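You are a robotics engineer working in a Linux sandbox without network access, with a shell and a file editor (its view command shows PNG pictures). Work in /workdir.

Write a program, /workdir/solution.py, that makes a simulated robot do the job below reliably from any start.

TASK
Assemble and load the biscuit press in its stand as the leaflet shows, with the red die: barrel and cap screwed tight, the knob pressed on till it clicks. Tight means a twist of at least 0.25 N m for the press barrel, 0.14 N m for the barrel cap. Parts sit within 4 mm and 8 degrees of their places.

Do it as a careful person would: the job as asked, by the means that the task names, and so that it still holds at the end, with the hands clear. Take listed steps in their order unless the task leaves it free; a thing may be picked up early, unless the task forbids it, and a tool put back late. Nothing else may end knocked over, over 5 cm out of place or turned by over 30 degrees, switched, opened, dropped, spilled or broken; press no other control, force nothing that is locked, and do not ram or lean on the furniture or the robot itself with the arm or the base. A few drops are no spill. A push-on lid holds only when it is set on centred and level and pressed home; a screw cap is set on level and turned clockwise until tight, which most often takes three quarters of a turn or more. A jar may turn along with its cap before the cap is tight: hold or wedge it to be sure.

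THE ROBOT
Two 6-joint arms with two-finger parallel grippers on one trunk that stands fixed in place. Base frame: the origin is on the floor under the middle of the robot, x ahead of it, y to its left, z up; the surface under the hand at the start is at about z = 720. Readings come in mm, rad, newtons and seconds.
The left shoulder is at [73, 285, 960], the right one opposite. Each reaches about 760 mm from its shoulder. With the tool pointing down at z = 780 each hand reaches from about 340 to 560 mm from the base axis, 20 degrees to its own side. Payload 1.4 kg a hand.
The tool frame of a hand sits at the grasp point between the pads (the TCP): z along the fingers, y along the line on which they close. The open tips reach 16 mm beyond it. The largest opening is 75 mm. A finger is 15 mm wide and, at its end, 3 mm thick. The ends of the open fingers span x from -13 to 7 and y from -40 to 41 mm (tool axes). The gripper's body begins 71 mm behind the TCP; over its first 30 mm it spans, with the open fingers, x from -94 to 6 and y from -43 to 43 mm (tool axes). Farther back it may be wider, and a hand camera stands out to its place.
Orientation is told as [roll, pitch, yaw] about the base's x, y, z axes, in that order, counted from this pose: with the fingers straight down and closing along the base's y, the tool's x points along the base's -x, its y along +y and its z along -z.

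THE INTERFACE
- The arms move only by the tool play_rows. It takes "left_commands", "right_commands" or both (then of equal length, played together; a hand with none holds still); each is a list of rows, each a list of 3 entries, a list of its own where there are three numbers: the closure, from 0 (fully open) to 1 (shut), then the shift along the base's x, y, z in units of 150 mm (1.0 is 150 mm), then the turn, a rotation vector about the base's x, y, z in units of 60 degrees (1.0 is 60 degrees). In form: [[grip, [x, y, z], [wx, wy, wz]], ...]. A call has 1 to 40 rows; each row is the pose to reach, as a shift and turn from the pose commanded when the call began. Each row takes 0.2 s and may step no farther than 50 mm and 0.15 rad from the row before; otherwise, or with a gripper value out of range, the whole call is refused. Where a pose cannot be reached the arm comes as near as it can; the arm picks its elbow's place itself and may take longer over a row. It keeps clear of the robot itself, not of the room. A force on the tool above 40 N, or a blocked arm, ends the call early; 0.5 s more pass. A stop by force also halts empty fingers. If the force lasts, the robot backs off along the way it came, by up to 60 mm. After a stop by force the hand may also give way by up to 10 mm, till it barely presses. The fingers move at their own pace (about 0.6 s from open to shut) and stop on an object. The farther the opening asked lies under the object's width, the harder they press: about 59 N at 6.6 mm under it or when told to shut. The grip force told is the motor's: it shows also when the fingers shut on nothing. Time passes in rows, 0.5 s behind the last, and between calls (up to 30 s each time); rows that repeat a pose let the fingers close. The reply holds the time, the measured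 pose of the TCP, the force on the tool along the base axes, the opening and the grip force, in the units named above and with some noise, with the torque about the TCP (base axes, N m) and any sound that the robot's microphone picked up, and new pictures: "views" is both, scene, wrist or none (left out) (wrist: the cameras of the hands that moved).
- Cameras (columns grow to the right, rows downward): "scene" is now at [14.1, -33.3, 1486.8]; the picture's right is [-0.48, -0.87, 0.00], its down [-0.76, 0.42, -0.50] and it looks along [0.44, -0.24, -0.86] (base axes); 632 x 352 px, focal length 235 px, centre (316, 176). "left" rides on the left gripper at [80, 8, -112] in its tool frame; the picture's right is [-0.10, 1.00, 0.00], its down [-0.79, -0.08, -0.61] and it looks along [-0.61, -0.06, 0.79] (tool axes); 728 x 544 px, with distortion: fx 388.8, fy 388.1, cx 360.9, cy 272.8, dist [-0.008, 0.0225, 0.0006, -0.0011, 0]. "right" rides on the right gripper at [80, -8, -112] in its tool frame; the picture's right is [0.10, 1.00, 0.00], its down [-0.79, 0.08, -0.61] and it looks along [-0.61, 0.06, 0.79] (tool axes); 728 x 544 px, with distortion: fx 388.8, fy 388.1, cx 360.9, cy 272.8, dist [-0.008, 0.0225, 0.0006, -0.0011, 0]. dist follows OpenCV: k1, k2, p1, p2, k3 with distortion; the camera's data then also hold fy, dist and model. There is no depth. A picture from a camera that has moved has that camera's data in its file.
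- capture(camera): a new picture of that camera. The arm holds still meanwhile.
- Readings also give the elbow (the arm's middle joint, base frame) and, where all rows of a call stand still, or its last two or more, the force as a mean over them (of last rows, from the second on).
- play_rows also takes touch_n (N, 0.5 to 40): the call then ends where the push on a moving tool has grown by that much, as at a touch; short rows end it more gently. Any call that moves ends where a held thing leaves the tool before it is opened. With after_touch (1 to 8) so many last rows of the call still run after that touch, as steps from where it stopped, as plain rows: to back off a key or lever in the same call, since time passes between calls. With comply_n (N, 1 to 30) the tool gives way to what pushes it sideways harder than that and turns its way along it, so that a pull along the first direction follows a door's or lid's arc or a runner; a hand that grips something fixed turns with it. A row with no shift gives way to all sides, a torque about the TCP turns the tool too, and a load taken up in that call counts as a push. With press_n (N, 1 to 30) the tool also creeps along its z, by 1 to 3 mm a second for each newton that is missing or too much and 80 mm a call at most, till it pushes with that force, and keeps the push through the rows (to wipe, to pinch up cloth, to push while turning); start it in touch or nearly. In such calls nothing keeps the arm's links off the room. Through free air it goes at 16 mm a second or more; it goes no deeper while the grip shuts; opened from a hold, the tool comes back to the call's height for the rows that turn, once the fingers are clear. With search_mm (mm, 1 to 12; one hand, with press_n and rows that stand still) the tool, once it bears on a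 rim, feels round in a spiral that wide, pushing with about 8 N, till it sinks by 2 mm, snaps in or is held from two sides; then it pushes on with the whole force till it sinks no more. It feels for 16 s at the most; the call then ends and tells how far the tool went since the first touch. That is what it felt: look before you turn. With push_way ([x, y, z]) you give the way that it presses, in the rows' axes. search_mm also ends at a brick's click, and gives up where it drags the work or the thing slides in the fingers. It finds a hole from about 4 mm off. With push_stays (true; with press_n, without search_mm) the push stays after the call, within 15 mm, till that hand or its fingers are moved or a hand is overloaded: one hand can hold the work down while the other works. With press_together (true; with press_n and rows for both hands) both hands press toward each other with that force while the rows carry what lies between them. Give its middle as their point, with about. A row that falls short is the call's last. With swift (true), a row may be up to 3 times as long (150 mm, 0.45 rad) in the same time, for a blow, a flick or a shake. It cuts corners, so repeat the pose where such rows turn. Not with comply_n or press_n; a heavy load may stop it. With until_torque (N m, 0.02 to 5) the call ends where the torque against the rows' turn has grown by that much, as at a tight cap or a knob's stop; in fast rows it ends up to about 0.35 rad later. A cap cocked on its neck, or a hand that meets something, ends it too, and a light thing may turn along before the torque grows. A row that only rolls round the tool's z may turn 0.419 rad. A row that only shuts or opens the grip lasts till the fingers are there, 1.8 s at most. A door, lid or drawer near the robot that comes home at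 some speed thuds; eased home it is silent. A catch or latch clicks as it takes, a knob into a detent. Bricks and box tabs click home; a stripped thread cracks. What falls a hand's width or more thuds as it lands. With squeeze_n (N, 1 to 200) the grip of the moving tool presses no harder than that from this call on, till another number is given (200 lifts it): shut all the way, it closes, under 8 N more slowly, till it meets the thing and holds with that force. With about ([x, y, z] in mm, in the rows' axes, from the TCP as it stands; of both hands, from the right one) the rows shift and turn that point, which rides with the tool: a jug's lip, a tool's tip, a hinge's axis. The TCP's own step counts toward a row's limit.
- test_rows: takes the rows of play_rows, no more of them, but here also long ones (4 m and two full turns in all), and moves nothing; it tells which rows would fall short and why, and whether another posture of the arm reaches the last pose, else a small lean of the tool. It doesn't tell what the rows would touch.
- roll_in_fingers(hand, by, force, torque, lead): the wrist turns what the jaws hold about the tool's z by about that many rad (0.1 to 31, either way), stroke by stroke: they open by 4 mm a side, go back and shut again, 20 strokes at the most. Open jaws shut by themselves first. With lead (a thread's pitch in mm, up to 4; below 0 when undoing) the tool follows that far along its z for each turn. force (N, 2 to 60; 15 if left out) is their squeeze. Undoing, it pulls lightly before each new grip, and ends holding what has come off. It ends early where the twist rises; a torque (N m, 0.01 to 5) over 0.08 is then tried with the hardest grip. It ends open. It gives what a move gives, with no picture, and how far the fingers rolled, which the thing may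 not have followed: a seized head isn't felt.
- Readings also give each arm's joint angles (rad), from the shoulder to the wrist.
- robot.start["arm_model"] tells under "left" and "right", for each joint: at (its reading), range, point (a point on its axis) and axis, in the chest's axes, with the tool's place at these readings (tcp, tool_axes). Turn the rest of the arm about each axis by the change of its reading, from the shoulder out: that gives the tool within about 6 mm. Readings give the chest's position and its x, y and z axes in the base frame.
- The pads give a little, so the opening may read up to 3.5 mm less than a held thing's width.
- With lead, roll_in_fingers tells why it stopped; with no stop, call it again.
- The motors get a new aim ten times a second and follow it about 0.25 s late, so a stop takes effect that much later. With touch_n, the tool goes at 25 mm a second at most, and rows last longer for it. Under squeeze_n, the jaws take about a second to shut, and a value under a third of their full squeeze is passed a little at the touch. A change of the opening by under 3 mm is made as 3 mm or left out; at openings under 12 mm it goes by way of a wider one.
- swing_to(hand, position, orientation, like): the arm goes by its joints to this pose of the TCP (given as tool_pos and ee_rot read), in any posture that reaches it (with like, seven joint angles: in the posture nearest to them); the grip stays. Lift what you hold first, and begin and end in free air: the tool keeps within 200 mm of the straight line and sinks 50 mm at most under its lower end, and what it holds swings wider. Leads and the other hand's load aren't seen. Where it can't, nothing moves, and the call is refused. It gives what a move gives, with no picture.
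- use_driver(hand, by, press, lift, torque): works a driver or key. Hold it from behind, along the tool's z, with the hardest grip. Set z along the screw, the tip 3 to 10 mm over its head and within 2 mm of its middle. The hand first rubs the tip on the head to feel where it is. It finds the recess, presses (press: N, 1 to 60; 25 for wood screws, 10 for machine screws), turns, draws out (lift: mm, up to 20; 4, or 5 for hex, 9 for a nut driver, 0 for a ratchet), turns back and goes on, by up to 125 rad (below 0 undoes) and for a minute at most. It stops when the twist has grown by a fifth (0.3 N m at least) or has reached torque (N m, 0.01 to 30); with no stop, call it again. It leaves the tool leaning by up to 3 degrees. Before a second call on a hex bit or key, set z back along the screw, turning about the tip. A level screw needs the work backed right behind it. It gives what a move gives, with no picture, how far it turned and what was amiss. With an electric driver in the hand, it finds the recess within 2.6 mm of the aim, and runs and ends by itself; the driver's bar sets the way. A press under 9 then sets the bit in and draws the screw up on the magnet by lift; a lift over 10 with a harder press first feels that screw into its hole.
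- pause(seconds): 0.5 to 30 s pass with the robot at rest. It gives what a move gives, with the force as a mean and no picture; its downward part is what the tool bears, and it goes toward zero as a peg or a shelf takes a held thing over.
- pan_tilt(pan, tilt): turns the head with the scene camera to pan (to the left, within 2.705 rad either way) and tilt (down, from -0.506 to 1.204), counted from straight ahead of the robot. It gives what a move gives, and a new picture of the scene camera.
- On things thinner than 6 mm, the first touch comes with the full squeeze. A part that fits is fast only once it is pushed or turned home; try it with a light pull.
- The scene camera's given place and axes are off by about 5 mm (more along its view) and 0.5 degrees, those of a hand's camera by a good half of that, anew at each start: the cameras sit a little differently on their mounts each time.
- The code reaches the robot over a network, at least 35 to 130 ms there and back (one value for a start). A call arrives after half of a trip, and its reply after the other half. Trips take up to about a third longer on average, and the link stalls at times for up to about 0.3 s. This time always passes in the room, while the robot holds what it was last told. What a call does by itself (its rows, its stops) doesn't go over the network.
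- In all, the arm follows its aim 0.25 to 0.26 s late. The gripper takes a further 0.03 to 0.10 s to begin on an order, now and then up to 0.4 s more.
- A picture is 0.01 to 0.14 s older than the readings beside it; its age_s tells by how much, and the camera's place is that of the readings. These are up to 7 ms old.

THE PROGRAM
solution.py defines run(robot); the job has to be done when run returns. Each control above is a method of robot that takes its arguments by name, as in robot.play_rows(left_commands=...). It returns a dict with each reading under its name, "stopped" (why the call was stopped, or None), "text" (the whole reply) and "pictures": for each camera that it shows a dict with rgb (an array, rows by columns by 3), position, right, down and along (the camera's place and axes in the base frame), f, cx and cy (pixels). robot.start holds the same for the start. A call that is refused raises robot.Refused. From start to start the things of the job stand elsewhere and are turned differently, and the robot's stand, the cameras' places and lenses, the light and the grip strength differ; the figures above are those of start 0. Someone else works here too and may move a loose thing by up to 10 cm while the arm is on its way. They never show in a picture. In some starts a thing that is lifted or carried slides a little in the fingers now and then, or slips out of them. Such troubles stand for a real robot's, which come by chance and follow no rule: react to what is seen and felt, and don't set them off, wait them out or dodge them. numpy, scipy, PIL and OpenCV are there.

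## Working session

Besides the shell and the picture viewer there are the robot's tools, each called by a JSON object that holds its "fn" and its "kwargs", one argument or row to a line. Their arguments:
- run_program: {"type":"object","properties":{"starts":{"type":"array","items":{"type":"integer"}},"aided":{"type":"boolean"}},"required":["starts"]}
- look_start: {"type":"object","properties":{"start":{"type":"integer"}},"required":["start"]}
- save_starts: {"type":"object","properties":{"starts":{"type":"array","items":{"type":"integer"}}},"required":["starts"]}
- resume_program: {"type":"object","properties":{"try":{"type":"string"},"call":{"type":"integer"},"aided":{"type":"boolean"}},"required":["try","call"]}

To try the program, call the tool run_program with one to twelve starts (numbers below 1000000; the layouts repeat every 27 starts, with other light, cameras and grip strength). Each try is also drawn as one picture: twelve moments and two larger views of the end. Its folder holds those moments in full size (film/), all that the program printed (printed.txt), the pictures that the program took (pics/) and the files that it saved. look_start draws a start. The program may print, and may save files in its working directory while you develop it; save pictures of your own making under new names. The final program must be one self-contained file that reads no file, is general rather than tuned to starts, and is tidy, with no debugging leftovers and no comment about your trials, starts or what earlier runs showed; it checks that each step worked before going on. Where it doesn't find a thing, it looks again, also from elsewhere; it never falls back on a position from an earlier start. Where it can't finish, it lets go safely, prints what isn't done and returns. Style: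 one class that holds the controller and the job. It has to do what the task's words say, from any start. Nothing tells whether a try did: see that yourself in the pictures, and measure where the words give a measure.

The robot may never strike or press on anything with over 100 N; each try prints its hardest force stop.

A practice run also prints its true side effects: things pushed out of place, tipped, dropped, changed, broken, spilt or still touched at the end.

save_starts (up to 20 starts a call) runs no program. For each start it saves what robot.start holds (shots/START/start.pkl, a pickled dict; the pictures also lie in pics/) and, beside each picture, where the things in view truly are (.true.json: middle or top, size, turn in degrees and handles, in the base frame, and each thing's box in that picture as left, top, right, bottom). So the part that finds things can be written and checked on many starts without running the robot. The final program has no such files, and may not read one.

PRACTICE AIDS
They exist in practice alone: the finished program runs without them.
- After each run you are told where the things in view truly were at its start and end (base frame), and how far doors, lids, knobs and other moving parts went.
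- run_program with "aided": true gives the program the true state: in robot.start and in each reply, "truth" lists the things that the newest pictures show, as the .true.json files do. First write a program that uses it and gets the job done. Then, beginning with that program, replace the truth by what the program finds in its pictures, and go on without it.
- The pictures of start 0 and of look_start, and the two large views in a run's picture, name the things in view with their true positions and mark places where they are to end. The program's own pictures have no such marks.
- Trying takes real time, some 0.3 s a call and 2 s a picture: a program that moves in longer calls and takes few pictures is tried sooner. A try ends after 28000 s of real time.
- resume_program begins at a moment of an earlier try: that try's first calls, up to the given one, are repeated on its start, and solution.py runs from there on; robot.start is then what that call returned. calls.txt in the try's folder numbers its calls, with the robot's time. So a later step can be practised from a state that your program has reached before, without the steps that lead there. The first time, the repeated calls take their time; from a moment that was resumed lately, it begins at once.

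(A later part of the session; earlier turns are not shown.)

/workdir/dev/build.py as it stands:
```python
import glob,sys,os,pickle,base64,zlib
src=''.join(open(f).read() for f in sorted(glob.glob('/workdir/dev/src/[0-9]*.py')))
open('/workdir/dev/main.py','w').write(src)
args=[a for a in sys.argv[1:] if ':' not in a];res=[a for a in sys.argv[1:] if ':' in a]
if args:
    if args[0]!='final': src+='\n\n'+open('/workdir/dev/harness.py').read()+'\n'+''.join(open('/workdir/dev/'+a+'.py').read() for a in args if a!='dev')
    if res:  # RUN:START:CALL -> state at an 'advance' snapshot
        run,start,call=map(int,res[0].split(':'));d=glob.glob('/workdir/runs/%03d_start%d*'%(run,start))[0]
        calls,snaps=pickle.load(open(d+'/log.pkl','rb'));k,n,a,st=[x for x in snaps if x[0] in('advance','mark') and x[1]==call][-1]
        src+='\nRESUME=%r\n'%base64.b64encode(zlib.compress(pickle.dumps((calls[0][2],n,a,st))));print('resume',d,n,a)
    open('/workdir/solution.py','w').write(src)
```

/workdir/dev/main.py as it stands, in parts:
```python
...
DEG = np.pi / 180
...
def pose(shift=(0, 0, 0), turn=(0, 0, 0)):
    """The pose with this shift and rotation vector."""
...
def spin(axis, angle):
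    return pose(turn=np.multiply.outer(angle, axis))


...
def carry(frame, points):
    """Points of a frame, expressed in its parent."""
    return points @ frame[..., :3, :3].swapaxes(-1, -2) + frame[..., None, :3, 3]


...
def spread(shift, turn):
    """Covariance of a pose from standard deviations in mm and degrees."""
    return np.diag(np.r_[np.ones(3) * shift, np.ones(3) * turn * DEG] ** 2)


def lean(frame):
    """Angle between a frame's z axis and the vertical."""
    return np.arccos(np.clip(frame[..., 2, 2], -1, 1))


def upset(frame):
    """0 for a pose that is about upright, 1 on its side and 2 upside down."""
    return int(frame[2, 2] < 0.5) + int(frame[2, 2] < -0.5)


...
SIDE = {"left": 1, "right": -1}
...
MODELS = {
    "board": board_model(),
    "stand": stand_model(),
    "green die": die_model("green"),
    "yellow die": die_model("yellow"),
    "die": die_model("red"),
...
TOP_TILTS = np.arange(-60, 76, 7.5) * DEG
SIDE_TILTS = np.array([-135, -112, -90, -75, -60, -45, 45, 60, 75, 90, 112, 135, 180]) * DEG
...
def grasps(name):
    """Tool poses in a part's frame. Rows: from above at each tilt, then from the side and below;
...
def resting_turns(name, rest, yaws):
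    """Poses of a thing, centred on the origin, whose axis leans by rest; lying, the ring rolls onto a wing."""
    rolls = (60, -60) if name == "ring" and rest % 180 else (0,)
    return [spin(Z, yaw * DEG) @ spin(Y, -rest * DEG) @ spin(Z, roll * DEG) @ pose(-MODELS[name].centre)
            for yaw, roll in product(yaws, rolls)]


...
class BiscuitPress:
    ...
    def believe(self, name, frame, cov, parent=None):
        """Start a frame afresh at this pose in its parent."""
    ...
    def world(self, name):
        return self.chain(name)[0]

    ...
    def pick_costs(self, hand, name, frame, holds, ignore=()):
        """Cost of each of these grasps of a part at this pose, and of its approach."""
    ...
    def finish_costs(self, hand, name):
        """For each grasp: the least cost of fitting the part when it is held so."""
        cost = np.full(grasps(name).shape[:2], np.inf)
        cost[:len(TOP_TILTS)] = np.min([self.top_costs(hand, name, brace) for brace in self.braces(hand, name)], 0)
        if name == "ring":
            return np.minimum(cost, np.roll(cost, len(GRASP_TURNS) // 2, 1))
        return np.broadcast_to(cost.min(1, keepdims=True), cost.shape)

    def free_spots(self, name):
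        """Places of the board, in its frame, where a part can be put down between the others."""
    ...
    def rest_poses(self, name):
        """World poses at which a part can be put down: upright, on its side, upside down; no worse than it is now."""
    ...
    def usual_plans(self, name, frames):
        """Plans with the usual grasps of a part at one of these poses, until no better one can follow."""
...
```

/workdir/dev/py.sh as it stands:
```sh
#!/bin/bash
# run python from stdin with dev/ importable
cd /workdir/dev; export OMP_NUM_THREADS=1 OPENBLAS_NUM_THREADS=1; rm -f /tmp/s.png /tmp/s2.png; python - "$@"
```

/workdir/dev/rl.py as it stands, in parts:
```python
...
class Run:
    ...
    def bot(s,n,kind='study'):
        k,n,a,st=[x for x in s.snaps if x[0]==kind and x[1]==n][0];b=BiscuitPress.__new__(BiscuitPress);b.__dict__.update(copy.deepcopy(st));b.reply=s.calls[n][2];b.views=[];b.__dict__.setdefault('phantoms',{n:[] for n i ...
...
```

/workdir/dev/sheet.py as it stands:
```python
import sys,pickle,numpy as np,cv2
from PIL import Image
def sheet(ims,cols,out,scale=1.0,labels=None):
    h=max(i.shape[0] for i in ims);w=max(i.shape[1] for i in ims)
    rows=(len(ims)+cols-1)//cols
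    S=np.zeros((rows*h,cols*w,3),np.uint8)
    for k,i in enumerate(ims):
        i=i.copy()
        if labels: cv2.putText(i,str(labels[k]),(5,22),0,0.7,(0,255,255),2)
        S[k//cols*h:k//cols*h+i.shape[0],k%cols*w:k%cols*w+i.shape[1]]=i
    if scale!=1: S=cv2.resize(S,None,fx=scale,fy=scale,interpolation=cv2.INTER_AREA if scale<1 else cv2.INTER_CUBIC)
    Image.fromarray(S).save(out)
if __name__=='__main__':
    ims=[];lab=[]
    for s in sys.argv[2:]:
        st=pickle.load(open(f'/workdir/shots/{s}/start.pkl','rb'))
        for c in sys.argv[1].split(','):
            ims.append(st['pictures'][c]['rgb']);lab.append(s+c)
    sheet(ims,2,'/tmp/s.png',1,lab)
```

```bash
cd /workdir; ls runs | tail -8; for s in 53; do awk '/^#35[6-9] |^#3[6-9][0-9] /{p=1} /^#56[3-9] /{p=0} p' runs/056_start$s/out.txt | cut -c1-230; done
```

```text
056_start127
056_start151
056_start27
056_start30
056_start32
056_start48
056_start51
056_start53
#356 t963 locate plunger
   #358 look right stand:0.71/3 board:0.97/1 yellow:0.93/0 die:0.89/0 knob:1.00/0 dough:1.00/0 ring:0.61/0
   #360 look right stand:0.81/1 board:0.93/1 yellow:0.57/0 die:0.84/0 ring:0.55/1
#360 t970 find plunger 2 views 0.55 -> False 17.8s
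   NOTFOUND plunger False pl[412 -233 744 y58 t107] stand [ 541.7 -124.3  729.4]<0 st[542 -115 744 y155 t0]
   #363 look left stand:0.61/1 board:0.97/2 green:0.89/0 yellow:0.97/0 die:0.91/0 knob:0.90/1 cap:0.71/1 ring:0.56/0
   #365 look left stand:0.62/1 board:0.95/1 green:0.91/1 yellow:1.00/0 die:0.88/0 knob:0.94/0 dough:0.95/5 cap:0.88/0 ring:0.62/0
   #367 look left stand:0.78/1 board:0.93/2 green:0.92/0 yellow:0.98/0 die:0.86/0 dough:0.97/2 ring:0.58/0
   #370 look right stand:0.73/1 board:1.00/3 yellow:0.94/0 knob:0.78/0 dough:0.99/1 ring:0.58/0
   #372 look right stand:0.64/1 board:0.97/1 green:0.98/0 yellow:0.96/0 die:0.88/0 knob:0.81/0 cap:0.94/0 ring:0.46/0
   #374 look right stand:0.68/3 board:0.99/1 die:0.94/0 knob:0.82/0 cap:0.91/0 ring:0.46/1
#374 t1011 find plunger 8 views 0.45 -> False 44.0s
   NOTFOUND plunger False pl[412 -233 744 y58 t107] stand [ 541.8 -124.5  729.4]<0 st[542 -115 744 y155 t0]
   #377 look left stand:0.64/1 board:1.00/2 green:0.93/1 yellow:1.00/0 die:0.88/0 ring:0.58/0
   #379 look left stand:0.74/0 board:1.00/4 green:0.90/0 yellow:0.98/0 die:0.87/0 dough:0.75/2 ring:0.58/0
   #381 look left board:0.99/1 green:0.78/1 yellow:0.80/0
   #384 look right stand:0.82/2 board:0.93/0 yellow:0.95/0 die:0.85/0 dough:1.00/0 ring:0.51/1
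   #386 look right stand:0.74/0 board:0.93/1 green:0.95/0 die:0.89/0 knob:0.86/0 dough:0.99/1 ring:0.46/0
   #388 look right stand:0.86/4 board:0.98/3 yellow:0.94/1 knob:0.90/1 ring:0.63/0
#388 t1066 find plunger 14 views 0.40 -> True 51.2s
   FOUND plunger [ 410.5 -240.1  743. ]<107 pl[412 -233 744 y58 t107] stand [ 541.8 -124.6  729.4]<0 st[542 -115 744 y155 t0]
#388 t1066 plan plunger -> R{hand=right cost=8.26 spots=([368.7 -67.2 730. ]<0,[370.2  -7.2 730. ]<0,[ 367.3 -127.2  730. ]<0,[430.2  -8.7 730. ]<0)} 14.9s
#388 t1066 pick plunger R{hand=right cost=8.26 spots=([368.7 -67.2 730. ]<0,[370.2  -7.2 730. ]<0,[ 367.3 -127.2  730. ]<0,[430.2  -8.7 730. ]<0)}
   #390 look right stand:0.69/2 board:0.96/2 green:0.86/0 knob:0.86/2 dough:0.86/1 ring:0.50/0 plunger:0.72/0
   #392 look right stand:0.71/1 board:0.99/3 green:0.89/3 knob:0.91/2 dough:0.66/1 ring:0.52/0 plunger:0.78/1
   #394 look right stand:0.56/1 board:0.95/1 green:0.77/0 knob:0.78/2 dough:0.73/2 ring:0.66/1 plunger:0.79/1
   #396 right 1 {'squeeze_n': 40} F [2.9, -0.2, -0.5] M [-0.04, 0.09, -0.06] w 9.1 38.4 | 
   #399 look right stand:0.83/1 board:0.99/1 green:0.86/3 yellow:0.80/0 knob:0.86/1 dough:0.77/1 ring:0.47/0 plunger:0.70/0
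#399 t1113 set_down right plunger ([368.7 -67.2 730. ]<0,[370.2  -7.2 730. ]<0,[ 367.3 -127.2  730. ]<0,[430.2  -8.7 730. ]<0)
   #401 look right stand:0.80/5 board:0.93/4 green:0.84/1 yellow:0.89/1 plunger:0.72/0
   #407 look right stand:0.66/2 board:0.97/11 yellow:0.93/2 dough:0.79/1 plunger:0.68/2
#407 t1126 plan plunger -> R{hand=left cost=7.54 spots=([368.5 -67.3 730. ]<0,[370.   -7.4 730. ]<0,[ 367.1 -127.3  730. ]<0,[430.   -8.8 730. ]<0)} 17.6s
#407 t1126 pick plunger R{hand=left cost=7.54 spots=([368.5 -67.3 730. ]<0,[370.   -7.4 730. ]<0,[ 367.1 -127.3  730. ]<0,[430.   -8.8 730. ]<0)}
   #410 look left stand:0.73/2 board:1.00/3 knob:0.94/2 ring:0.67/0 plunger:0.69/10
   #412 look left stand:0.52/1 board:1.00/2 ring:0.89/1 plunger:0.75/2
   #414 look left stand:0.69/1 board:1.00/9 plunger:0.83/4
   #416 left 1 {'squeeze_n': 40} F [1.1, -2.0, -0.6] M [0.04, -0.02, 0.0] w 9.1 37.2 | 
   #419 look left stand:0.63/1 board:1.00/2 ring:0.76/0 plunger:0.75/0
#419 t1164 set_down left plunger ([368.5 -67.3 730. ]<0,[370.   -7.4 730. ]<0,[ 367.1 -127.3  730. ]<0,[430.   -8.8 730. ]<0)
   #422 look left stand:0.70/0 board:0.94/2 die:0.96/2 dough:0.73/2 ring:0.49/1 plunger:0.69/0
   #430 look left stand:0.65/1 board:0.81/1 die:0.97/0 dough:0.90/3 ring:0.47/1 !plunger:0.30/36
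#430 t1188 plan plunger -> R{hand=left cost=12.55 spots=([429.9  -8.7 730. ]<0)} 5.8s
#430 t1188 pick plunger R{hand=left cost=12.55 spots=([429.9  -8.7 730. ]<0)}
   #432 look left stand:0.72/1 board:0.96/12 knob:0.70/1 cap:0.66/1 ring:0.45/0 !plunger:0.30/5
#432 t1203 locate plunger
   #435 look left stand:0.69/2 board:0.96/3 yellow:0.94/1 die:0.91/0 knob:0.89/1 cap:0.82/0 ring:0.59/0
   #437 look left stand:0.69/1 board:0.82/2 die:0.94/0 knob:0.92/0 cap:0.80/0 ring:0.59/0
#437 t1217 find plunger 2 views 0.55 -> False 23.1s
   NOTFOUND plunger False pl[375 -66 743 y178 t107] stand [ 541.6 -124.7  729.4]<0 st[542 -115 744 y155 t0]
   #439 look left stand:0.59/3 board:0.97/1 green:0.94/0 yellow:0.97/0 die:0.91/0 knob:0.94/0 cap:0.72/0 ring:0.57/0
   #441 look left stand:0.65/1 board:0.95/1 green:0.92/0 yellow:1.00/0 die:0.90/0 knob:0.94/1 dough:0.92/1 cap:0.87/1 ring:0.64/0
   #443 look left stand:0.76/1 board:0.94/2 green:0.93/0 yellow:0.97/0 die:0.90/0 dough:0.92/1 ring:0.59/0
   #446 look right stand:0.71/0 board:0.99/5 yellow:0.94/0 knob:0.84/0 dough:1.00/0 ring:0.60/0
   #448 look right stand:0.65/1 board:0.96/1 green:0.98/0 yellow:0.96/0 die:0.91/0 knob:0.80/0 cap:0.95/0 ring:0.49/0
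   #450 look right stand:0.69/1 board:0.99/1 die:0.94/0 knob:0.81/1 cap:0.89/0 ring:0.48/0
#450 t1255 find plunger 8 views 0.45 -> False 44.8s
   NOTFOUND plunger False pl[375 -66 743 y178 t107] stand [ 541.6 -124.8  729.4]<0 st[542 -115 744 y155 t0]
   #453 look left stand:0.60/5 board:1.00/1 green:0.99/1 yellow:0.99/0 die:0.92/0 ring:0.59/0
   #455 look left stand:0.77/1 board:1.00/2 green:0.90/0 yellow:0.99/0 die:0.89/0 dough:0.74/2 ring:0.56/0
   #457 look left board:1.00/1 green:0.78/0 yellow:0.87/0
   #460 look right stand:0.83/1 board:0.97/1 yellow:0.95/0 die:0.80/0 dough:1.00/0 ring:0.52/1
   #462 look right stand:0.72/1 board:0.92/3 green:0.95/0 die:0.85/0 knob:0.84/1 dough:0.98/1 ring:0.47/0
   #464 look right stand:0.90/4 board:0.98/3 yellow:0.90/0 knob:0.90/1 ring:0.65/0
#464 t1309 find plunger 14 views 0.40 -> True 37.3s
   FOUND plunger [375.8 -72.1 743.4]<107 pl[375 -66 743 y178 t107] stand [ 541.6 -124.8  729.4]<0 st[542 -115 744 y155 t0]
#464 t1309 plan plunger -> R{hand=right cost=13.73 spots=([390.7 -90.6 752.8]<106)} 5.1s
#464 t1309 pick plunger R{hand=right cost=13.73 spots=([390.7 -90.6 752.8]<106)}
   #466 look right stand:0.66/1 board:1.00/1 ring:0.65/1 plunger:0.56/1
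   #468 look right stand:0.66/2 board:1.00/0 ring:0.88/1 plunger:0.52/0
   #470 look right stand:0.63/6 board:0.88/24 !ring:0.23/0 plunger:0.49/0
   #472 right 1 {'squeeze_n': 40} F [1.5, 1.4, 0.5] M [0.01, 0.01, 0.02] w 8.9 37.5 | 
   #475 look right stand:0.69/3 board:1.00/3 ring:0.90/2 plunger:0.71/1
#475 t1358 set_down right plunger ([390.7 -90.6 752.8]<106)
   #477 look right board:1.00/2 dough:0.73/1 plunger:0.78/0
   #483 look right board:1.00/1 green:0.95/1 dough:0.82/1 plunger:0.78/2
#483 t1372 plan plunger -> R{hand=right cost=13.69 spots=([450.6 -92.1 752.8]<106)} 5.9s
#483 t1372 pick plunger R{hand=right cost=13.69 spots=([450.6 -92.1 752.8]<106)}
   #485 look right board:1.00/1 green:0.97/0 dough:0.83/1 plunger:0.77/1
   #487 look right board:0.99/0 dough:0.71/1 plunger:0.82/0
   #489 look right board:1.00/0 dough:0.71/0 plunger:0.82/2
   #491 right 1 {'squeeze_n': 40} F [0.4, 0.3, -1.3] M [0.04, 0.02, 0.04] w 8.9 38.6 | 
   #494 look right board:1.00/1 dough:0.79/1 plunger:0.78/0
#494 t1394 set_down right plunger ([450.6 -92.1 752.8]<106)
   #496 look right stand:1.00/3 board:1.00/0 green:0.89/1 plunger:0.73/0
   #502 look right stand:0.96/6 board:1.00/2 green:0.92/3 yellow:0.95/0 plunger:0.74/1
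#502 t1405 plan plunger -> R{hand=right cost=13.69 spots=([450.5 -92.1 752.8]<106)} 9.2s
#502 t1405 pick plunger R{hand=right cost=13.69 spots=([450.5 -92.1 752.8]<106)}
   #504 look right stand:0.94/1 board:1.00/0 green:0.87/2 yellow:0.96/0 plunger:0.70/0
   #506 look right stand:1.00/4 board:1.00/0 green:0.86/2 plunger:0.75/2
   #508 look right stand:1.00/4 board:1.00/2 green:0.83/3 plunger:0.78/1
   #510 right 1 {'squeeze_n': 40} F [-1.7, -0.3, 0.0] M [-0.03, 0.01, 0.01] w 8.9 37.1 | 
   #513 look right stand:1.00/1 board:1.00/1 green:0.88/1 plunger:0.67/0
#513 t1426 set_down right plunger ([450.5 -92.1 752.8]<106)
   #515 look right stand:1.00/1 board:1.00/1 green:0.85/0 plunger:0.70/0
   #523 look right stand:0.93/7 board:1.00/3 green:0.92/1 yellow:0.93/0 plunger:0.76/3
#523 t1442 plan plunger -> R{hand=left cost=8.45 spots=([368.4 -67.6 730. ]<0,[369.9  -7.6 730. ]<0,[ 366.9 -127.6  730. ]<0,[429.9  -9.1 730. ]<0)} 24.3s
#523 t1442 pick plunger R{hand=left cost=8.45 spots=([368.4 -67.6 730. ]<0,[369.9  -7.6 730. ]<0,[ 366.9 -127.6  730. ]<0,[429.9  -9.1 730. ]<0)}
   #526 look left stand:0.62/1 board:0.98/2 knob:0.85/2 cap:0.88/1 ring:0.80/0 plunger:0.76/2
   #528 look left stand:0.57/1 board:0.93/1 knob:0.78/1 cap:0.80/1 plunger:0.68/1
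   #530 look left stand:0.52/2 board:1.00/4 knob:0.66/0 cap:0.75/0 plunger:0.59/0
   #532 left 1 {'squeeze_n': 40} F [-0.6, 1.1, 1.3] M [0.0, 0.0, 0.02] w 9.1 37.1 | 
   #535 look left stand:0.53/2 board:1.00/1 knob:0.81/4 cap:0.89/1 ring:0.68/2 plunger:0.40/1
#535 t1482 set_down left plunger ([368.4 -67.6 730. ]<0,[369.9  -7.6 730. ]<0,[ 366.9 -127.6  730. ]<0,[429.9  -9.1 730. ]<0)
   #537 look left stand:0.69/1 board:0.92/3 green:0.90/2 dough:0.77/1 ring:0.73/0 plunger:0.42/0
   #543 look left stand:0.56/1 board:0.89/8 green:0.91/2 yellow:0.95/0 dough:0.81/0 ring:0.51/1 plunger:0.66/1
#543 t1500 plan plunger -> R{hand=left cost=13.65 spots=([393.   14.5 752.8]<106)} 5.2s
#543 t1500 pick plunger R{hand=left cost=13.65 spots=([393.   14.5 752.8]<106)}
   #545 look left stand:0.86/13 board:0.67/5 cap:0.40/1 plunger:0.51/18
   #547 look left stand:0.71/5 board:0.74/1 cap:0.93/6 plunger:0.76/12
   #549 look left board:0.80/1 cap:0.94/2 plunger:0.79/6
   #551 left 1 {'squeeze_n': 40} F [0.9, 0.6, 0.3] M [-0.02, 0.0, 0.0] w 9.1 37.2 | 
   #554 look left stand:0.69/0 board:0.98/3 cap:0.95/1 plunger:0.72/0
#554 t1528 set_down left plunger ([393.   14.5 752.8]<106)
   #556 look left stand:0.77/1 board:0.97/2 cap:0.93/2 plunger:0.78/0
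   #562 look left stand:0.89/8 board:0.71/1 knob:0.51/0 cap:0.85/8 plunger:0.61/2
#562 t1538 withdraw
```

```bash
cd /workdir; awk '/^#45[2-9] /{p=1} /^#7[1-9][0-9] /{p=0} p' runs/056_start30/out.txt | grep -v " look " | cut -c1-200; echo ======; awk '/^#30[7-9] /{p=1} /^#4[7-9][0-9] /{p=0} p' runs/056_start51/out.txt | grep -v " look " | cut -c1-200; echo =====; grep -n "shift_plunger\|in_place plunger" runs/056_start{27,48}/out.txt | cut -c1-200
```

```text
#452 t1260 locate plunger
#456 t1270 find plunger 2 views 0.55 -> False 16.7s
   NOTFOUND plunger False pl[248 -35 734 y-75 t107] stand [ 414.5 -111.8  729.9]<0 st[420 -108 744 y-92 t0]
#470 t1310 find plunger 8 views 0.45 -> True 30.1s
   FOUND plunger [244.1 -36.2 734. ]<106 pl[248 -35 734 y-75 t107] stand [ 414.7 -112.   729.9]<0 st[420 -108 744 y-92 t0]
#470 t1310 plan plunger -> R{hand=left cost=11.04 spots=([527.1 -56.5 730. ]<0,[ 339.5 -228.6  730. ]<0,[ 334.3 -348.4  730. ]<0,[ 336.9 -288.5  730. ]<0)} 12.6s
#470 t1310 pick plunger R{hand=left cost=11.04 spots=([527.1 -56.5 730. ]<0,[ 339.5 -228.6  730. ]<0,[ 334.3 -348.4  730. ]<0,[ 336.9 -288.5  730. ]<0)}
   #479 left 1 {'squeeze_n': 40} F [1.0, -2.2, -0.5] M [0.0, 0.07, 0.0] w 8.8 35.5 | 
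#482 t1364 set_down left plunger ([527.1 -56.5 730. ]<0,[ 339.5 -228.6  730. ]<0,[ 334.3 -348.4  730. ]<0,[ 336.9 -288.5  730. ]<0)
#493 t1396 plan plunger -> R{hand=right cost=9.94 spots=([526.8 -56.3 730. ]<0,[ 339.2 -228.4  730. ]<0,[ 334.  -348.2  730. ]<0,[ 336.6 -288.3  730. ]<0)} 8.9s
#493 t1396 pick plunger R{hand=right cost=9.94 spots=([526.8 -56.3 730. ]<0,[ 339.2 -228.4  730. ]<0,[ 334.  -348.2  730. ]<0,[ 336.6 -288.3  730. ]<0)}
#496 t1413 locate plunger
#501 t1423 find plunger 2 views 0.55 -> False 17.9s
   NOTFOUND plunger False pl[347 -229 744 y109 t107] stand [ 414.4 -111.8  729.9]<0 st[420 -108 744 y-92 t0]
#515 t1462 find plunger 8 views 0.45 -> False 35.2s
   NOTFOUND plunger False pl[347 -229 744 y109 t107] stand [ 414.5 -111.9  729.9]<0 st[420 -108 744 y-92 t0]
#529 t1516 find plunger 14 views 0.40 -> True 39.8s
   FOUND plunger [ 339.4 -231.6  744.7]<107 pl[347 -229 744 y109 t107] stand [ 414.6 -112.   729.9]<0 st[420 -108 744 y-92 t0]
#529 t1516 plan plunger -> R{hand=right cost=10.08 spots=([526.9 -56.5 730. ]<0,[ 339.3 -228.5  730. ]<0,[ 334.  -348.4  730. ]<0,[ 336.6 -288.4  730. ]<0)} 10.7s
#529 t1516 pick plunger R{hand=right cost=10.08 spots=([526.9 -56.5 730. ]<0,[ 339.3 -228.5  730. ]<0,[ 334.  -348.4  730. ]<0,[ 336.6 -288.4  730. ]<0)}
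   #538 right 1 {'squeeze_n': 40} F [-4.4, -1.8, 1.3] M [0.02, -0.07, 0.01] w 8.8 36.4 | 
#541 t1567 set_down right plunger ([526.9 -56.5 730. ]<0,[ 339.3 -228.5  730. ]<0,[ 334.  -348.4  730. ]<0,[ 336.6 -288.4  730. ]<0)
   #542 right 33 {} F [0.1, -0.3, -2.7] M [0.05, 0.02, 0.0] w 0.0 38.6 | stopped in row 11 (right hand): the held thing left the tool; the commanded pose is now the measured one
   #542 STOP stopped in row 11 (right hand): the held thing left the tool; the commanded pose is now the measured one | follow < travel < set_down < fetch < grab < persist < body < run < _run_code < _
#542 t1571 recover stopped in row 11 (right hand): the held thing left the tool; the commanded pose is now the measured one
#545 t1576 locate plunger
#550 t1585 find plunger 2 views 0.55 -> False 16.9s
   NOTFOUND plunger False pl[299 -190 738 y-78 t117] stand [ 414.7 -111.9  729.9]<0 st[420 -108 744 y-92 t0]
#564 t1623 find plunger 8 views 0.45 -> False 32.7s
   NOTFOUND plunger False pl[299 -190 738 y-78 t117] stand [ 414.7 -111.9  729.8]<0 st[420 -108 744 y-92 t0]
#578 t1678 find plunger 14 views 0.40 -> False 34.3s
   NOTFOUND plunger False pl[299 -190 738 y-78 t117] stand [ 414.8 -112.   729.8]<0 st[420 -108 744 y-92 t0]
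#592 t1735 find plunger 20 views 0.33 -> True 34.9s
   FOUND plunger [ 293.2 -192.7  737.7]<117 pl[299 -190 738 y-78 t117] stand [ 414.8 -112.1  729.8]<0 st[420 -108 744 y-92 t0]
#592 t1735 plan plunger -> R{hand=right cost=8.03 spots=([527.1 -56.7 730. ]<0,[ 339.5 -228.6  730. ]<0,[ 334.2 -348.5  730. ]<0,[ 336.8 -288.6  730. ]<0)} 15.2s
#592 t1735 pick plunger R{hand=right cost=8.03 spots=([527.1 -56.7 730. ]<0,[ 339.5 -228.6  730. ]<0,[ 334.2 -348.5  730. ]<0,[ 336.8 -288.6  730. ]<0)}
   #600 right 1 {'squeeze_n': 40} F [-0.3, -1.1, -0.2] M [0.04, 0.01, 0.04] w 8.8 36.3 | 
#603 t1787 set_down right plunger ([527.1 -56.7 730. ]<0,[ 339.5 -228.6  730. ]<0,[ 334.2 -348.5  730. ]<0,[ 336.8 -288.6  730. ]<0)
#611 t1802 plan plunger -> R{hand=right cost=7.71 spots=([527.1 -56.7 730. ]<0,[ 339.4 -228.6  730. ]<0,[ 334.1 -348.5  730. ]<0,[ 336.7 -288.6  730. ]<0)} 13.6s
#611 t1802 pick plunger R{hand=right cost=7.71 spots=([527.1 -56.7 730. ]<0,[ 339.4 -228.6  730. ]<0,[ 334.1 -348.5  730. ]<0,[ 336.7 -288.6  730. ]<0)}
   #620 right 1 {'squeeze_n': 40} F [2.9, 0.6, 0.3] M [-0.02, 0.04, 0.01] w 8.8 36.6 | 
#623 t1832 set_down right plunger ([527.1 -56.7 730. ]<0,[ 339.4 -228.6  730. ]<0,[ 334.1 -348.5  730. ]<0,[ 336.7 -288.6  730. ]<0)
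#632 t1857 plan plunger -> R{hand=right cost=8.52 spots=([527.  -56.7 730. ]<0,[ 339.3 -228.6  730. ]<0,[ 334.1 -348.5  730. ]<0,[ 336.7 -288.5  730. ]<0)} 17.1s
#632 t1857 pick plunger R{hand=right cost=8.52 spots=([527.  -56.7 730. ]<0,[ 339.3 -228.6  730. ]<0,[ 334.1 -348.5  730. ]<0,[ 336.7 -288.5  730. ]<0)}
   #640 right 1 {'squeeze_n': 40} F [1.1, -0.1, 1.2] M [0.04, 0.04, 0.03] w 8.8 34.9 | 
#643 t1886 set_down right plunger ([527.  -56.7 730. ]<0,[ 339.3 -228.6  730. ]<0,[ 334.1 -348.5  730. ]<0,[ 336.7 -288.5  730. ]<0)
#654 t1914 plan plunger -> R{hand=right cost=8.84 spots=([527.  -56.8 730. ]<0,[ 339.3 -228.7  730. ]<0,[ 334.  -348.6  730. ]<0,[ 336.7 -288.6  730. ]<0)} 14.8s
#654 t1914 pick plunger R{hand=right cost=8.84 spots=([527.  -56.8 730. ]<0,[ 339.3 -228.7  730. ]<0,[ 334.  -348.6  730. ]<0,[ 336.7 -288.6  730. ]<0)}
#656 t1932 locate plunger
#661 t1941 find plunger 2 views 0.55 -> False 13.4s
   NOTFOUND plunger False pl[519 -48 743 y-29 t107] stand [ 414.6 -112.1  729.9]<0 st[420 -108 744 y-92 t0]
#675 t1980 find plunger 8 views 0.45 -> False 29.2s
   NOTFOUND plunger False pl[519 -48 743 y-29 t107] stand [ 414.6 -112.1  729.9]<0 st[420 -108 744 y-92 t0]
#689 t2034 find plunger 14 views 0.40 -> True 30.9s
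   FOUND plunger [515.1 -52.3 744.3]<103 pl[519 -48 743 y-29 t107] stand [ 414.6 -112.2  729.9]<0 st[420 -108 744 y-92 t0]
#689 t2034 plan plunger -> R{hand=right cost=10.20 spots=([527.  -56.8 730. ]<0,[ 339.3 -228.7  730. ]<0,[ 334.  -348.6  730. ]<0,[ 336.6 -288.7  730. ]<0)} 14.4s
#689 t2034 pick plunger R{hand=right cost=10.20 spots=([527.  -56.8 730. ]<0,[ 339.3 -228.7  730. ]<0,[ 334.  -348.6  730. ]<0,[ 336.6 -288.7  730. ]<0)}
   #697 right 1 {'squeeze_n': 40} F [-1.9, -1.3, 1.0] M [-0.03, 0.02, -0.01] w 9.2 34.6 | 
#700 t2082 set_down right plunger ([527.  -56.8 730. ]<0,[ 339.3 -228.7  730. ]<0,[ 334.  -348.6  730. ]<0,[ 336.6 -288.7  730. ]<0)
#708 t2098 withdraw
#709 t2102 plan cap -> R{hand=right cost=5.81 spots=([ 520.4 -206.8  730. ]<0)} 1.4s
#709 t2102 pick cap R{hand=right cost=5.81 spots=([ 520.4 -206.8  730. ]<0)}
   #717 right 1 {'squeeze_n': 40} F [1.5, 0.0, 0.5] M [0.05, 0.1, -0.02] w 56.4 39.0 | 
======
#307 t739 locate plunger
#311 t750 find plunger 2 views 0.55 -> False 35.4s
#325 t793 find plunger 8 views 0.45 -> False 40.7s
#339 t848 find plunger 14 views 0.40 -> False 36.0s
#353 t905 find plunger 20 views 0.33 -> True 38.1s
#353 t905 plan plunger -> R{hand=right cost=9.84 spots=([383.8  69.8 730. ]<0,[385.5 129.8 730. ]<0,[444.7  98.1 730. ]<0,[ 377.9 -140.1  730. ]<0)} 8.0s
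#353 t905 pick plunger R{hand=right cost=9.84 spots=([383.8  69.8 730. ]<0,[385.5 129.8 730. ]<0,[444.7  98.1 730. ]<0,[ 377.9 -140.1  730. ]<0)}
#355 t938 locate plunger
#356 t940 check_seat right plunger 70
   in_place plunger False xy [ 0.2 -1.8] h 94.1 lean 0.4 st[461 -52 744 y-68 t0] ba[461 -52 816 y-175 t0]
#357 t942 plan plunger -> R{hand=right cost=1.65 spots=()} 0.7s
#357 t942 pick plunger R{hand=right cost=1.65 spots=()}
#359 t947 locate plunger
#359 t947 check_seat right plunger 94.11
   in_place plunger False xy [-5.2  1.3] h 92.0 lean 4.0 st[461 -52 744 y-68 t0] ba[461 -52 816 y-175 t0]
#360 t948 plan plunger -> R{hand=right cost=1.86 spots=()} 0.7s
#360 t948 pick plunger R{hand=right cost=1.86 spots=()}
#362 t954 locate plunger
#362 t954 check_seat right plunger 91.95
#371 t974 find plunger 2 views 0.55 -> False 15.4s
#385 t1012 find plunger 8 views 0.45 -> False 35.2s
#399 t1066 find plunger 14 views 0.40 -> False 48.2s
#413 t1122 find plunger 20 views 0.33 -> True 44.0s
#413 t1122 plan plunger -> R{hand=right cost=10.67 spots=([383.9  69.8 730. ]<0,[385.6 129.8 730. ]<0,[444.7  98.1 730. ]<0,[ 378.  -140.1  730. ]<0)} 5.8s
#413 t1122 pick plunger R{hand=right cost=10.67 spots=([383.9  69.8 730. ]<0,[385.6 129.8 730. ]<0,[444.7  98.1 730. ]<0,[ 378.  -140.1  730. ]<0)}
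#415 t1157 locate plunger
#416 t1158 check_seat right plunger 70
#426 t1184 find plunger 2 views 0.55 -> False 14.2s
#440 t1223 find plunger 8 views 0.45 -> False 39.3s
#454 t1278 find plunger 14 views 0.40 -> False 38.4s
#468 t1334 find plunger 20 views 0.33 -> False 39.7s
#468 t1334 withdraw
#469 t1366 plan cap -> R{hand=right cost=2.11 spots=()} 0.3s
#469 t1366 pick cap R{hand=right cost=2.11 spots=()}
   #477 right 1 {'squeeze_n': 40} F [0.8, -0.1, -0.4] M [0.0, -0.02, 0.0] w 56.3 37.6 | 
=====
runs/056_start27/out.txt:320:   in_place plunger False xy [ 0.3 -0.3] h 79.5 lean 0.6 st[442 -84 744 y-93 t0] pl[443 -84 879 y71 t1]
runs/056_start27/out.txt:322:   in_place plunger False xy [ 0.3 -0.3] h 79.5 lean 0.6 st[442 -84 744 y-93 t0] pl[443 -84 879 y71 t1]
runs/056_start27/out.txt:323:#534 t1322 shift_plunger
runs/056_start27/out.txt:331:   in_place plunger True xy [0.3 0.1] h 70.7 lean 0.6 st[442 -84 744 y-93 t0] pl[443 -84 871 y71 t1]
runs/056_start48/out.txt:249:   in_place plunger False xy [ 0.  -0.1] h 78.3 lean 0.2 st[541 60 744 y-139 t0] pl[541 60 881 y-19 t1]
runs/056_start48/out.txt:251:   in_place plunger False xy [ 0.  -0.1] h 78.3 lean 0.2 st[541 60 744 y-139 t0] pl[541 60 881 y-19 t1]
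runs/056_start48/out.txt:252:#380 t980 shift_plunger
runs/056_start48/out.txt:261:   in_place plunger True xy [-0.  -0.1] h 69.5 lean 0.4 st[541 60 744 y-139 t0] pl[541 60 868 y-19 t1]
```

```bash
cd /workdir; for s in 27 48 32; do echo "== $s"; grep "plan plunger\|FOUND plunger \[" runs/056_start$s/out.txt | cut -c1-130; done; cat dev/t_flip.py
```

```text
== 27
   FOUND plunger [ 334.1 -385.6  763. ]<0 pl[325 -392 763 y-177 t0] stand [441.5 -72.8 729.8]<0 st[442 -84 744 y-93 t0]
#305 t723 plan plunger -> R{hand=right cost=1.24 spots=()} 0.3s
   FOUND plunger [ 376.  -229.4  743.4]<106 pl[378 -236 744 y9 t107] stand [437.4 -76.6 729.8]<0 st[442 -84 744 y-93 t0]
#339 t803 plan plunger -> R{hand=right cost=13.96 spots=([393.2  52.  752.8]<106)} 8.3s
#366 t890 plan plunger -> R{hand=left cost=8.05 spots=([374.3 195.3 730. ]<0)} 5.0s
   FOUND plunger [363.4  78.1 743.4]<107 pl[372 72 744 y163 t107] stand [437.1 -76.4 729.9]<0 st[442 -84 744 y-93 t0]
#401 t972 plan plunger -> R{hand=left cost=10.18 spots=([373.9 195.4 730. ]<0)} 6.2s
#423 t1044 plan plunger -> R{hand=left cost=2.05 spots=()} 0.4s
   FOUND plunger [574.3 -92.7 743.5]<106 pl[579 -104 744 y30 t107] stand [437.1 -76.4 729.9]<0 st[442 -84 744 y-93 t0]
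#456 t1119 plan plunger -> R{hand=right cost=9.83 spots=([370.7  75.5 730. ]<0,[430.7  74.  730. ]<0,[490.7  72.4 730. ]<0,[372.2 
#480 t1199 plan plunger -> R{hand=left cost=9.68 spots=([373.8 195.4 730. ]<0)} 4.3s
#504 t1262 plan plunger -> R{hand=left cost=2.35 spots=()} 0.4s
== 48
   FOUND plunger [587.  -67.9 763. ]<0 pl[587 -73 763 y-147 t0] stand [539.7  64.5 729.8]<0 st[541 60 744 y-139 t0]
#218 t502 plan plunger -> R{hand=right cost=2.90 spots=()} 0.4s
   FOUND plunger [ 579.9 -108.4  743.8]<106 pl[579 -113 744 y-137 t107] stand [540.8  65.  729.5]<0 st[541 60 744 y-139 t0]
#250 t580 plan plunger -> R{hand=right cost=9.50 spots=([374.6  27.2 730. ]<0,[332.2  69.7 730. ]<0,[395.8 -36.4 730. ]<0,[374.7 1
#270 t643 plan plunger -> R{hand=right cost=7.63 spots=()} 11.2s
   FOUND plunger [442.5 169.7 744.1]<105 pl[443 163 744 y-135 t107] stand [540.8  65.  729.6]<0 st[541 60 744 y-139 t0]
#308 t772 plan plunger -> R{hand=left cost=9.11 spots=([374.7  27.3 730. ]<0,[332.3  69.8 730. ]<0,[395.9 -36.3 730. ]<0,[374.8 11
#329 t820 plan plunger -> R{hand=left cost=9.24 spots=([438.2 -78.3 730. ]<0)} 5.6s
   FOUND plunger [371.7  26.9 743.6]<106 pl[372 23 744 y2 t107] stand [540.6  65.2 729.6]<0 st[541 60 744 y-139 t0]
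#347 t882 plan plunger -> R{hand=left cost=8.77 spots=()} 7.4s
== 32
   FOUND plunger [ 432.7 -208.7  763. ]<0 pl[445 -216 763 y95 t0] stand [434.6   7.5 729.6]<1 st[450 0 744 y-105 t0]
#316 t947 plan plunger -> R{hand=right cost=4.66 spots=([ 410.2 -117.   730. ]<0)} 3.8s
   FOUND plunger [233.1 216.4 738.6]<97 pl[250 212 738 y83 t96] stand [436.9   8.3 729.4]<0 st[450 0 744 y-105 t0]
#363 t1082 plan plunger -> R{hand=left cost=8.26 spots=([455.8 155.8 730. ]<0)} 6.8s
#384 t1154 plan plunger -> R{hand=left cost=4.71 spots=([337.5 119.5 730. ]<0)} 3.2s
from t_plan import *
def setup(s,name,at,rest=180,yaw=0):
    b=world(s)
    for n in JOB:
        if n==name: break
        b.believe(n,inv(b.world('stand'))@b.seat(n,JOB[n].seat),spread(1,1),'stand')
    if name=='knob': b.frames['plunger']=slide(Z,16.5)@b.frames['plunger']
    sh=MODELS[name];turn=spin(Z,yaw*DEG)@spin(Y,rest*DEG)@pose(-sh.centre)
    if at is None: at=b.frames[name][:2,3]
    b.frames[name]=pose((*at,-carry(turn,sh.skin)[:,2].min()))@turn
    return b
def walk(b,name,steps=5):
    o=''
    for k in range(steps):
        p=b.plan(name)
        if not np.isfinite(p.cost): return o+' NONE'
        g=p.grasp;tool=p.frame@g
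        o+=' | %s g%.0f w%.0f c%.1f%s'%(p.hand[0],np.arctan2(-g[2,0],-g[2,2])/DEG,lean(tool@FINGERS_DOWN)/DEG,p.cost,'s' if b.slack else '')
        if not p.spots: return o+' FIT'
        b.origin=p.frame;b.tried.append(tool);b.believe(name,inv(g),spread(1,1),p.hand)
        try: spot=b.choose_spot(p.hand,name,p.spots)
        except RuntimeError: return o+' NOROOM'
        t=spot@g;gap=b.clearance(p.hand,b.aim(p.hand,t[None]),open_width(name),(backward(other_hand(p.hand),parking(other_hand(p.hand))),75),[name])[0]
        o+=' >%s%.0f w%.0f gap%.0f'%('M' if len(p.spots)>1 else '',lean(spot)/DEG,lean(t@FINGERS_DOWN)/DEG,gap)
        b.believe(name,inv(b.world('board'))@spot,spread(1,1),'board')
    return o+' ...'
if __name__=='__main__':
    for name in sys.argv[2].split(','):
        for s in eval(sys.argv[1]):
            t=time.time();b=setup(s,name,eval(sys.argv[4]) if len(sys.argv)>4 else None,int(sys.argv[3]) if len(sys.argv)>3 else 180)
            print(name,s,walk(b,name),'%.0fs'%(time.time()-t),flush=True)
```

```bash
cd /workdir/dev; python build.py; timeout 570 ./py.sh <<'E'
from rl import *
T=np.r_[TOP_TILTS,SIDE_TILTS]/DEG
r=Run(56,127)
k,n,a,st=[x for x in r.snaps if x[0]=='advance' and x[2][0]=='plunger'][0]
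b,_=r.bot(n,'advance');b.tried=[]
print(b.world('stand')[:3,3])
fin={h:b.finish_costs(h,'plunger') for h in SIDE}
for h in SIDE: print('finish',h,dict(zip(T.round().astype(int).tolist(),fin[h].min(1).round(1).tolist())))
spot=b.rest_poses('plunger')[0]
for h in SIDE: print('upright',h,spot[:3,3],dict(zip(T.round().astype(int).tolist(),b.pick_costs(h,'plunger',spot,grasps('plunger'),['plunger']).min(1).round(1).tolist())))
sp=b.free_spots('plunger')
for s in sp[:2]:
  for yaw in range(0,360,45):
    turn=resting_turns('plunger',106,[yaw])[0]
    b.believe('plunger',pose(s-carry(turn,MODELS['plunger'].skin)[:,2].min()*Z)@turn,spread(1,1),'board')
    f=b.world('plunger');f=f@spin(Z,np.arctan2(f[2,1],f[2,0]));b.slack=0
    t=time.time();p=min(b.usual_plans('plunger',[f]),key=lambda p:p.cost)
    c=np.min([b.pick_costs(h,'plunger',f,grasps('plunger')).min(1) for h in SIDE],0)
    print(f[:3,3],'axis %.0f'%np.degrees(np.arctan2(f[1,2],f[0,2])),'%.1f'%p.cost,p.hand,'g %.0f'%(np.arctan2(-p.grasp[2,0],-p.grasp[2,2])/DEG),[round(lean(x)/DEG) for x in p.spots],{int(round(a)):round(float(x),1) for a,x in zip(T,c) if np.isfinite(x)},flush=True)
E
```

```text
[488.6 101.3 730.2]
finish left {-60: inf, -52: 2.0, -45: inf, -38: 1.6, -30: 1.5, -22: 1.4, -15: 1.4, -7: 1.6, 0: inf, 7: inf, 15: 1.3, 22: 0.4, 30: 0.6, 38: 0.8, 45: inf, 52: 1.6, 60: inf, 68: 4.0, 75: inf, -135: inf, -112: inf, -90: inf, -75: inf, 90: inf, 112: inf, 135: inf, 180: inf}
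finish right {-60: inf, -52: inf, -45: inf, -38: inf, -30: inf, -22: inf, -15: inf, -7: inf, 0: inf, 7: inf, 15: inf, 22: inf, 30: inf, 38: 2.4, 45: inf, 52: 1.8, 60: inf, 68: 4.3, 75: inf, -135: inf, -112: inf, -90: inf, -75: inf, 90: inf, 112: inf, 135: inf, 180: inf}
upright left [464.8 -60.7 730. ] {-60: inf, -52: 2.5, -45: 2.3, -38: 2.1, -30: 2.0, -22: 2.4, -15: 2.0, -7: 8.1, 0: inf, 7: inf, 15: 10.5, 22: 0.6, 30: 0.8, 38: 1.0, 45: 1.2, 52: 1.4, 60: 1.6, 68: 1.8, 75: inf, -135: inf, -112: inf, -90: inf, -75: inf, 90: inf, 112: inf, 135: inf, 180: inf}
upright right [464.8 -60.7 730. ] {-60: 1.8, -52: 1.5, -45: 1.3, -38: 1.0, -30: 0.8, -22: 0.6, -15: 0.4, -7: 0.2, 0: 0.0, 7: 0.2, 15: 0.4, 22: 0.6, 30: 0.8, 38: 1.0, 45: 1.2, 52: 1.4, 60: 1.6, 68: 1.8, 75: inf, -135: inf, -112: inf, -90: inf, -75: inf, 90: inf, 112: inf, 135: inf, 180: inf}
[465.6 -92.7 752.8] axis 92 13.5 right g 112 [106] {-90: 3.4, 112: 1.0, 135: 2.5}
[488.  -82.7 752.8] axis 137 7.6 left g -60 [0] {68: 3.5, 75: 2.2, -90: 2.2, -75: 1.8, -60: 2.0, 60: 2.6, 90: 3.1, 112: 1.0, 135: 5.8}
[496.8 -59.8 752.8] axis -178 7.6 left g -60 [0] {-90: 2.2, -75: 1.8, -60: 2.0}
[486.8 -37.4 752.8] axis -133 7.8 right g -60 [0] {-90: 2.2, -75: 1.8, -60: 2.0, 90: 3.1, 112: 2.9}
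[463.9 -28.7 752.8] axis -88 14.7 right g 90 [106] {-90: 2.2, -75: 1.8, 90: 1.9, 112: 6.2}
[441.5 -38.6 752.8] axis -43 13.5 right g 112 [106] {-90: 2.7, 90: 3.1, 112: 1.0, 135: 2.5}
[432.8 -61.5 752.8] axis 2 13.5 right g 112 [106] {112: 1.0, 135: 2.5}
[442.7 -83.9 752.8] axis 47 13.5 right g 112 [106] {-90: 3.4, 112: 1.0, 135: 2.5}
[554.8 -60.2 752.8] axis 92 20.6 right g 112 [106] {112: 8.1, 135: 17.1}
[577.1 -50.2 752.8] axis 137 15.9 right g 90 [106] {-90: 3.4, 90: 3.1, 112: 3.6}
[585.9 -27.3 752.8] axis -178 7.6 left g -60 [0] {-90: 4.2, -75: 1.8, -60: 2.0}
[575.9  -5.  752.8] axis -133 7.8 right g -60 [0] {-90: 6.8, -75: 1.8, -60: 2.0, 90: 8.2, 112: 13.7}
[553.    3.8 752.8] axis -88 9.0 right g -60 [0] {-90: 3.4, -75: 10.7, -60: 3.3, 75: 2.8, 90: 4.4}
[530.7  -6.2 752.8] axis -43 17.2 right g 112 [106] {-90: 7.9, 112: 4.7}
[521.9 -29.1 752.8] axis 2 19.3 right g 135 [106] {135: 2.5}
[531.9 -51.4 752.8] axis 47 19.3 right g 135 [106] {135: 2.5}
```

```bash
cd /workdir/dev; timeout 570 ./py.sh <<'E'
from rl import *
T=np.r_[TOP_TILTS,SIDE_TILTS]/DEG
fmt=lambda c:{int(round(a)):round(float(x),1) for a,x in zip(T,c) if np.isfinite(x)}
r=Run(56,53)
for n in (483,502,523,562):
    b,_=r.bot(n,'studied');b.slack=0
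    f=b.world('plunger');f=f@spin(Z,np.arctan2(f[2,1],f[2,0]))
    print(n,f[:3,3],'axis %.0f lean %.1f'%(np.degrees(np.arctan2(f[1,2],f[0,2])),lean(f)/DEG))
    for h in SIDE: print('   pick',h,fmt(b.pick_costs(h,'plunger',f,grasps('plunger')).min(1)),'ign',fmt(b.pick_costs(h,'plunger',f,grasps('plunger'),['plunger']).min(1)))
    ps=sorted(b.usual_plans('plunger',[f]),key=lambda p:p.cost)
    for p in ps[:1]+[p for p in ps if p.spots and upset(p.spots[0])==0][:1]:
        s=p.spots[0];print('   %.1f'%p.cost,p.hand,'g %.0f'%(np.arctan2(-p.grasp[2,0],-p.grasp[2,2])/DEG),s[:3,3],'axis %.0f lean %.0f'%(np.degrees(np.arctan2(s[1,2],s[0,2])),lean(s)/DEG))
for s in b.rest_poses('plunger')[:4]:
    for h in SIDE: print('up',s[:3,3],h,b.pick_costs(h,'plunger',s,grasps('plunger'),['plunger']).min(1)[[0,1,16,17,18,21,22,23,24,25,26,27,28]])
print(T[[0,1,16,17,18,21,22,23,24,25,26,27,28]])
E
```

```text
483 [388.8 -88.8 753.8] axis 134 lean 107.9
   pick left {-90: 2.3, -75: 1.9, -60: 2.1} ign {-90: 0.8, -75: 1.5, -60: 2.1}
   pick right {-90: 2.3, -75: 1.9, -60: 2.5, 75: 1.7, 90: 1.3, 112: 1.0, 135: 2.6} ign {-135: 1.4, -112: 0.3, -90: 0.8, -75: 1.5, -60: 2.5, 75: 1.4, 90: 0.6, 112: 0.3, 135: 1.4}
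   13.7 right g 112 [450.6 -92.1 752.8] axis 134 lean 106
   inf left g -60 [368.5 -67.4 730. ] axis -0 lean 0
502 [450.4 -91.8 754. ] axis 133 lean 108.0
   pick left {-90: 2.3, -75: 2.0, -60: 2.3} ign {-90: 0.8, -75: 1.6, -60: 2.2}
   pick right {-90: 2.3, -75: 2.0, -60: 2.3, 75: 1.7, 90: 1.3, 112: 0.9, 135: 3.0} ign {-112: 0.3, -90: 0.8, -75: 1.6, -60: 2.2, 75: 1.3, 90: 0.6, 112: 0.3, 135: 1.8}
   13.7 right g 112 [450.5 -92.1 752.8] axis 134 lean 106
   inf left g -60 [368.5 -67.4 730. ] axis -1 lean 0
523 [448.8 -93.8 754.3] axis 132 lean 108.2
   pick left {-90: 2.3, -75: 2.0, -60: 2.3} ign {-90: 0.7, -75: 1.5, -60: 2.2}
   pick right {-90: 2.3, -75: 2.0, -60: 2.4, 75: 2.0, 90: 2.2, 112: 2.4, 135: 3.8} ign {-112: 0.3, -90: 0.7, -75: 1.5, -60: 2.2, 75: 1.6, 90: 1.6, 112: 1.8, 135: 2.4}
   15.2 right g 112 [ 344.9 -104.4  752.8] axis -46 lean 106
   inf left g -60 [368.4 -67.6 730. ] axis -0 lean 0
562 [392.6  16.5 753.9] axis -140 lean 105.1
   pick left {-60: 2.1, -52: 4.1, 68: 2.6, 75: 2.0, -90: 2.2, -75: 1.8, 90: 2.2, 112: 2.5, 135: 3.6} ign {-60: 1.4, -52: 4.1, 68: 2.6, 75: 1.3, -135: 0.9, -112: 0.3, -90: 0.6, -75: 0.9, 90: 1.5, 112: 1.8, 135: 2.0}
   pick right {-60: 2.0, -52: 4.0, -90: 2.2, -75: 1.8} ign {-60: 1.3, -52: 4.0, -112: 0.7, -90: 0.6, -75: 0.9}
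   8.8 left g 68 [429.8  -9.  730. ] axis -0 lean 0
   8.8 left g 68 [429.8  -9.  730. ] axis -0 lean 0
up [368.3 -67.5 730. ] left [1.6 1.4 1.6 1.8 inf inf inf inf 1.2 1.2 1.6 inf inf]
up [368.3 -67.5 730. ] right [1.6 1.4 1.6 2.  inf inf inf inf 1.2 1.2 1.6 inf inf]
up [369.8  -7.5 730. ] left [1.6 1.4 1.6 1.8 inf inf inf inf 1.2 1.2 1.6 inf inf]
up [369.8  -7.5 730. ] right [1.6 1.4 1.6 1.8 inf inf inf inf 1.2 1.2 1.6 inf inf]
up [ 366.8 -127.5  730. ] left [1.6 1.4 1.6 1.8 inf inf inf inf 1.2 1.2 1.6 inf inf]
up [ 366.8 -127.5  730. ] right [1.9 1.4 1.6 1.8 inf inf inf inf 1.2 1.2 1.6 inf inf]
up [429.8  -9.  730. ] left [1.6 1.4 1.6 1.8 inf inf inf inf 1.2 1.2 1.6 inf inf]
up [429.8  -9.  730. ] right [inf 1.4 1.6 1.8 inf inf inf inf 1.2 1.2 1.6 inf inf]
[-60.  -52.5  60.   67.5  75.  -90.  -75.  -60.  -45.   45.   60.   75.   90. ]
```

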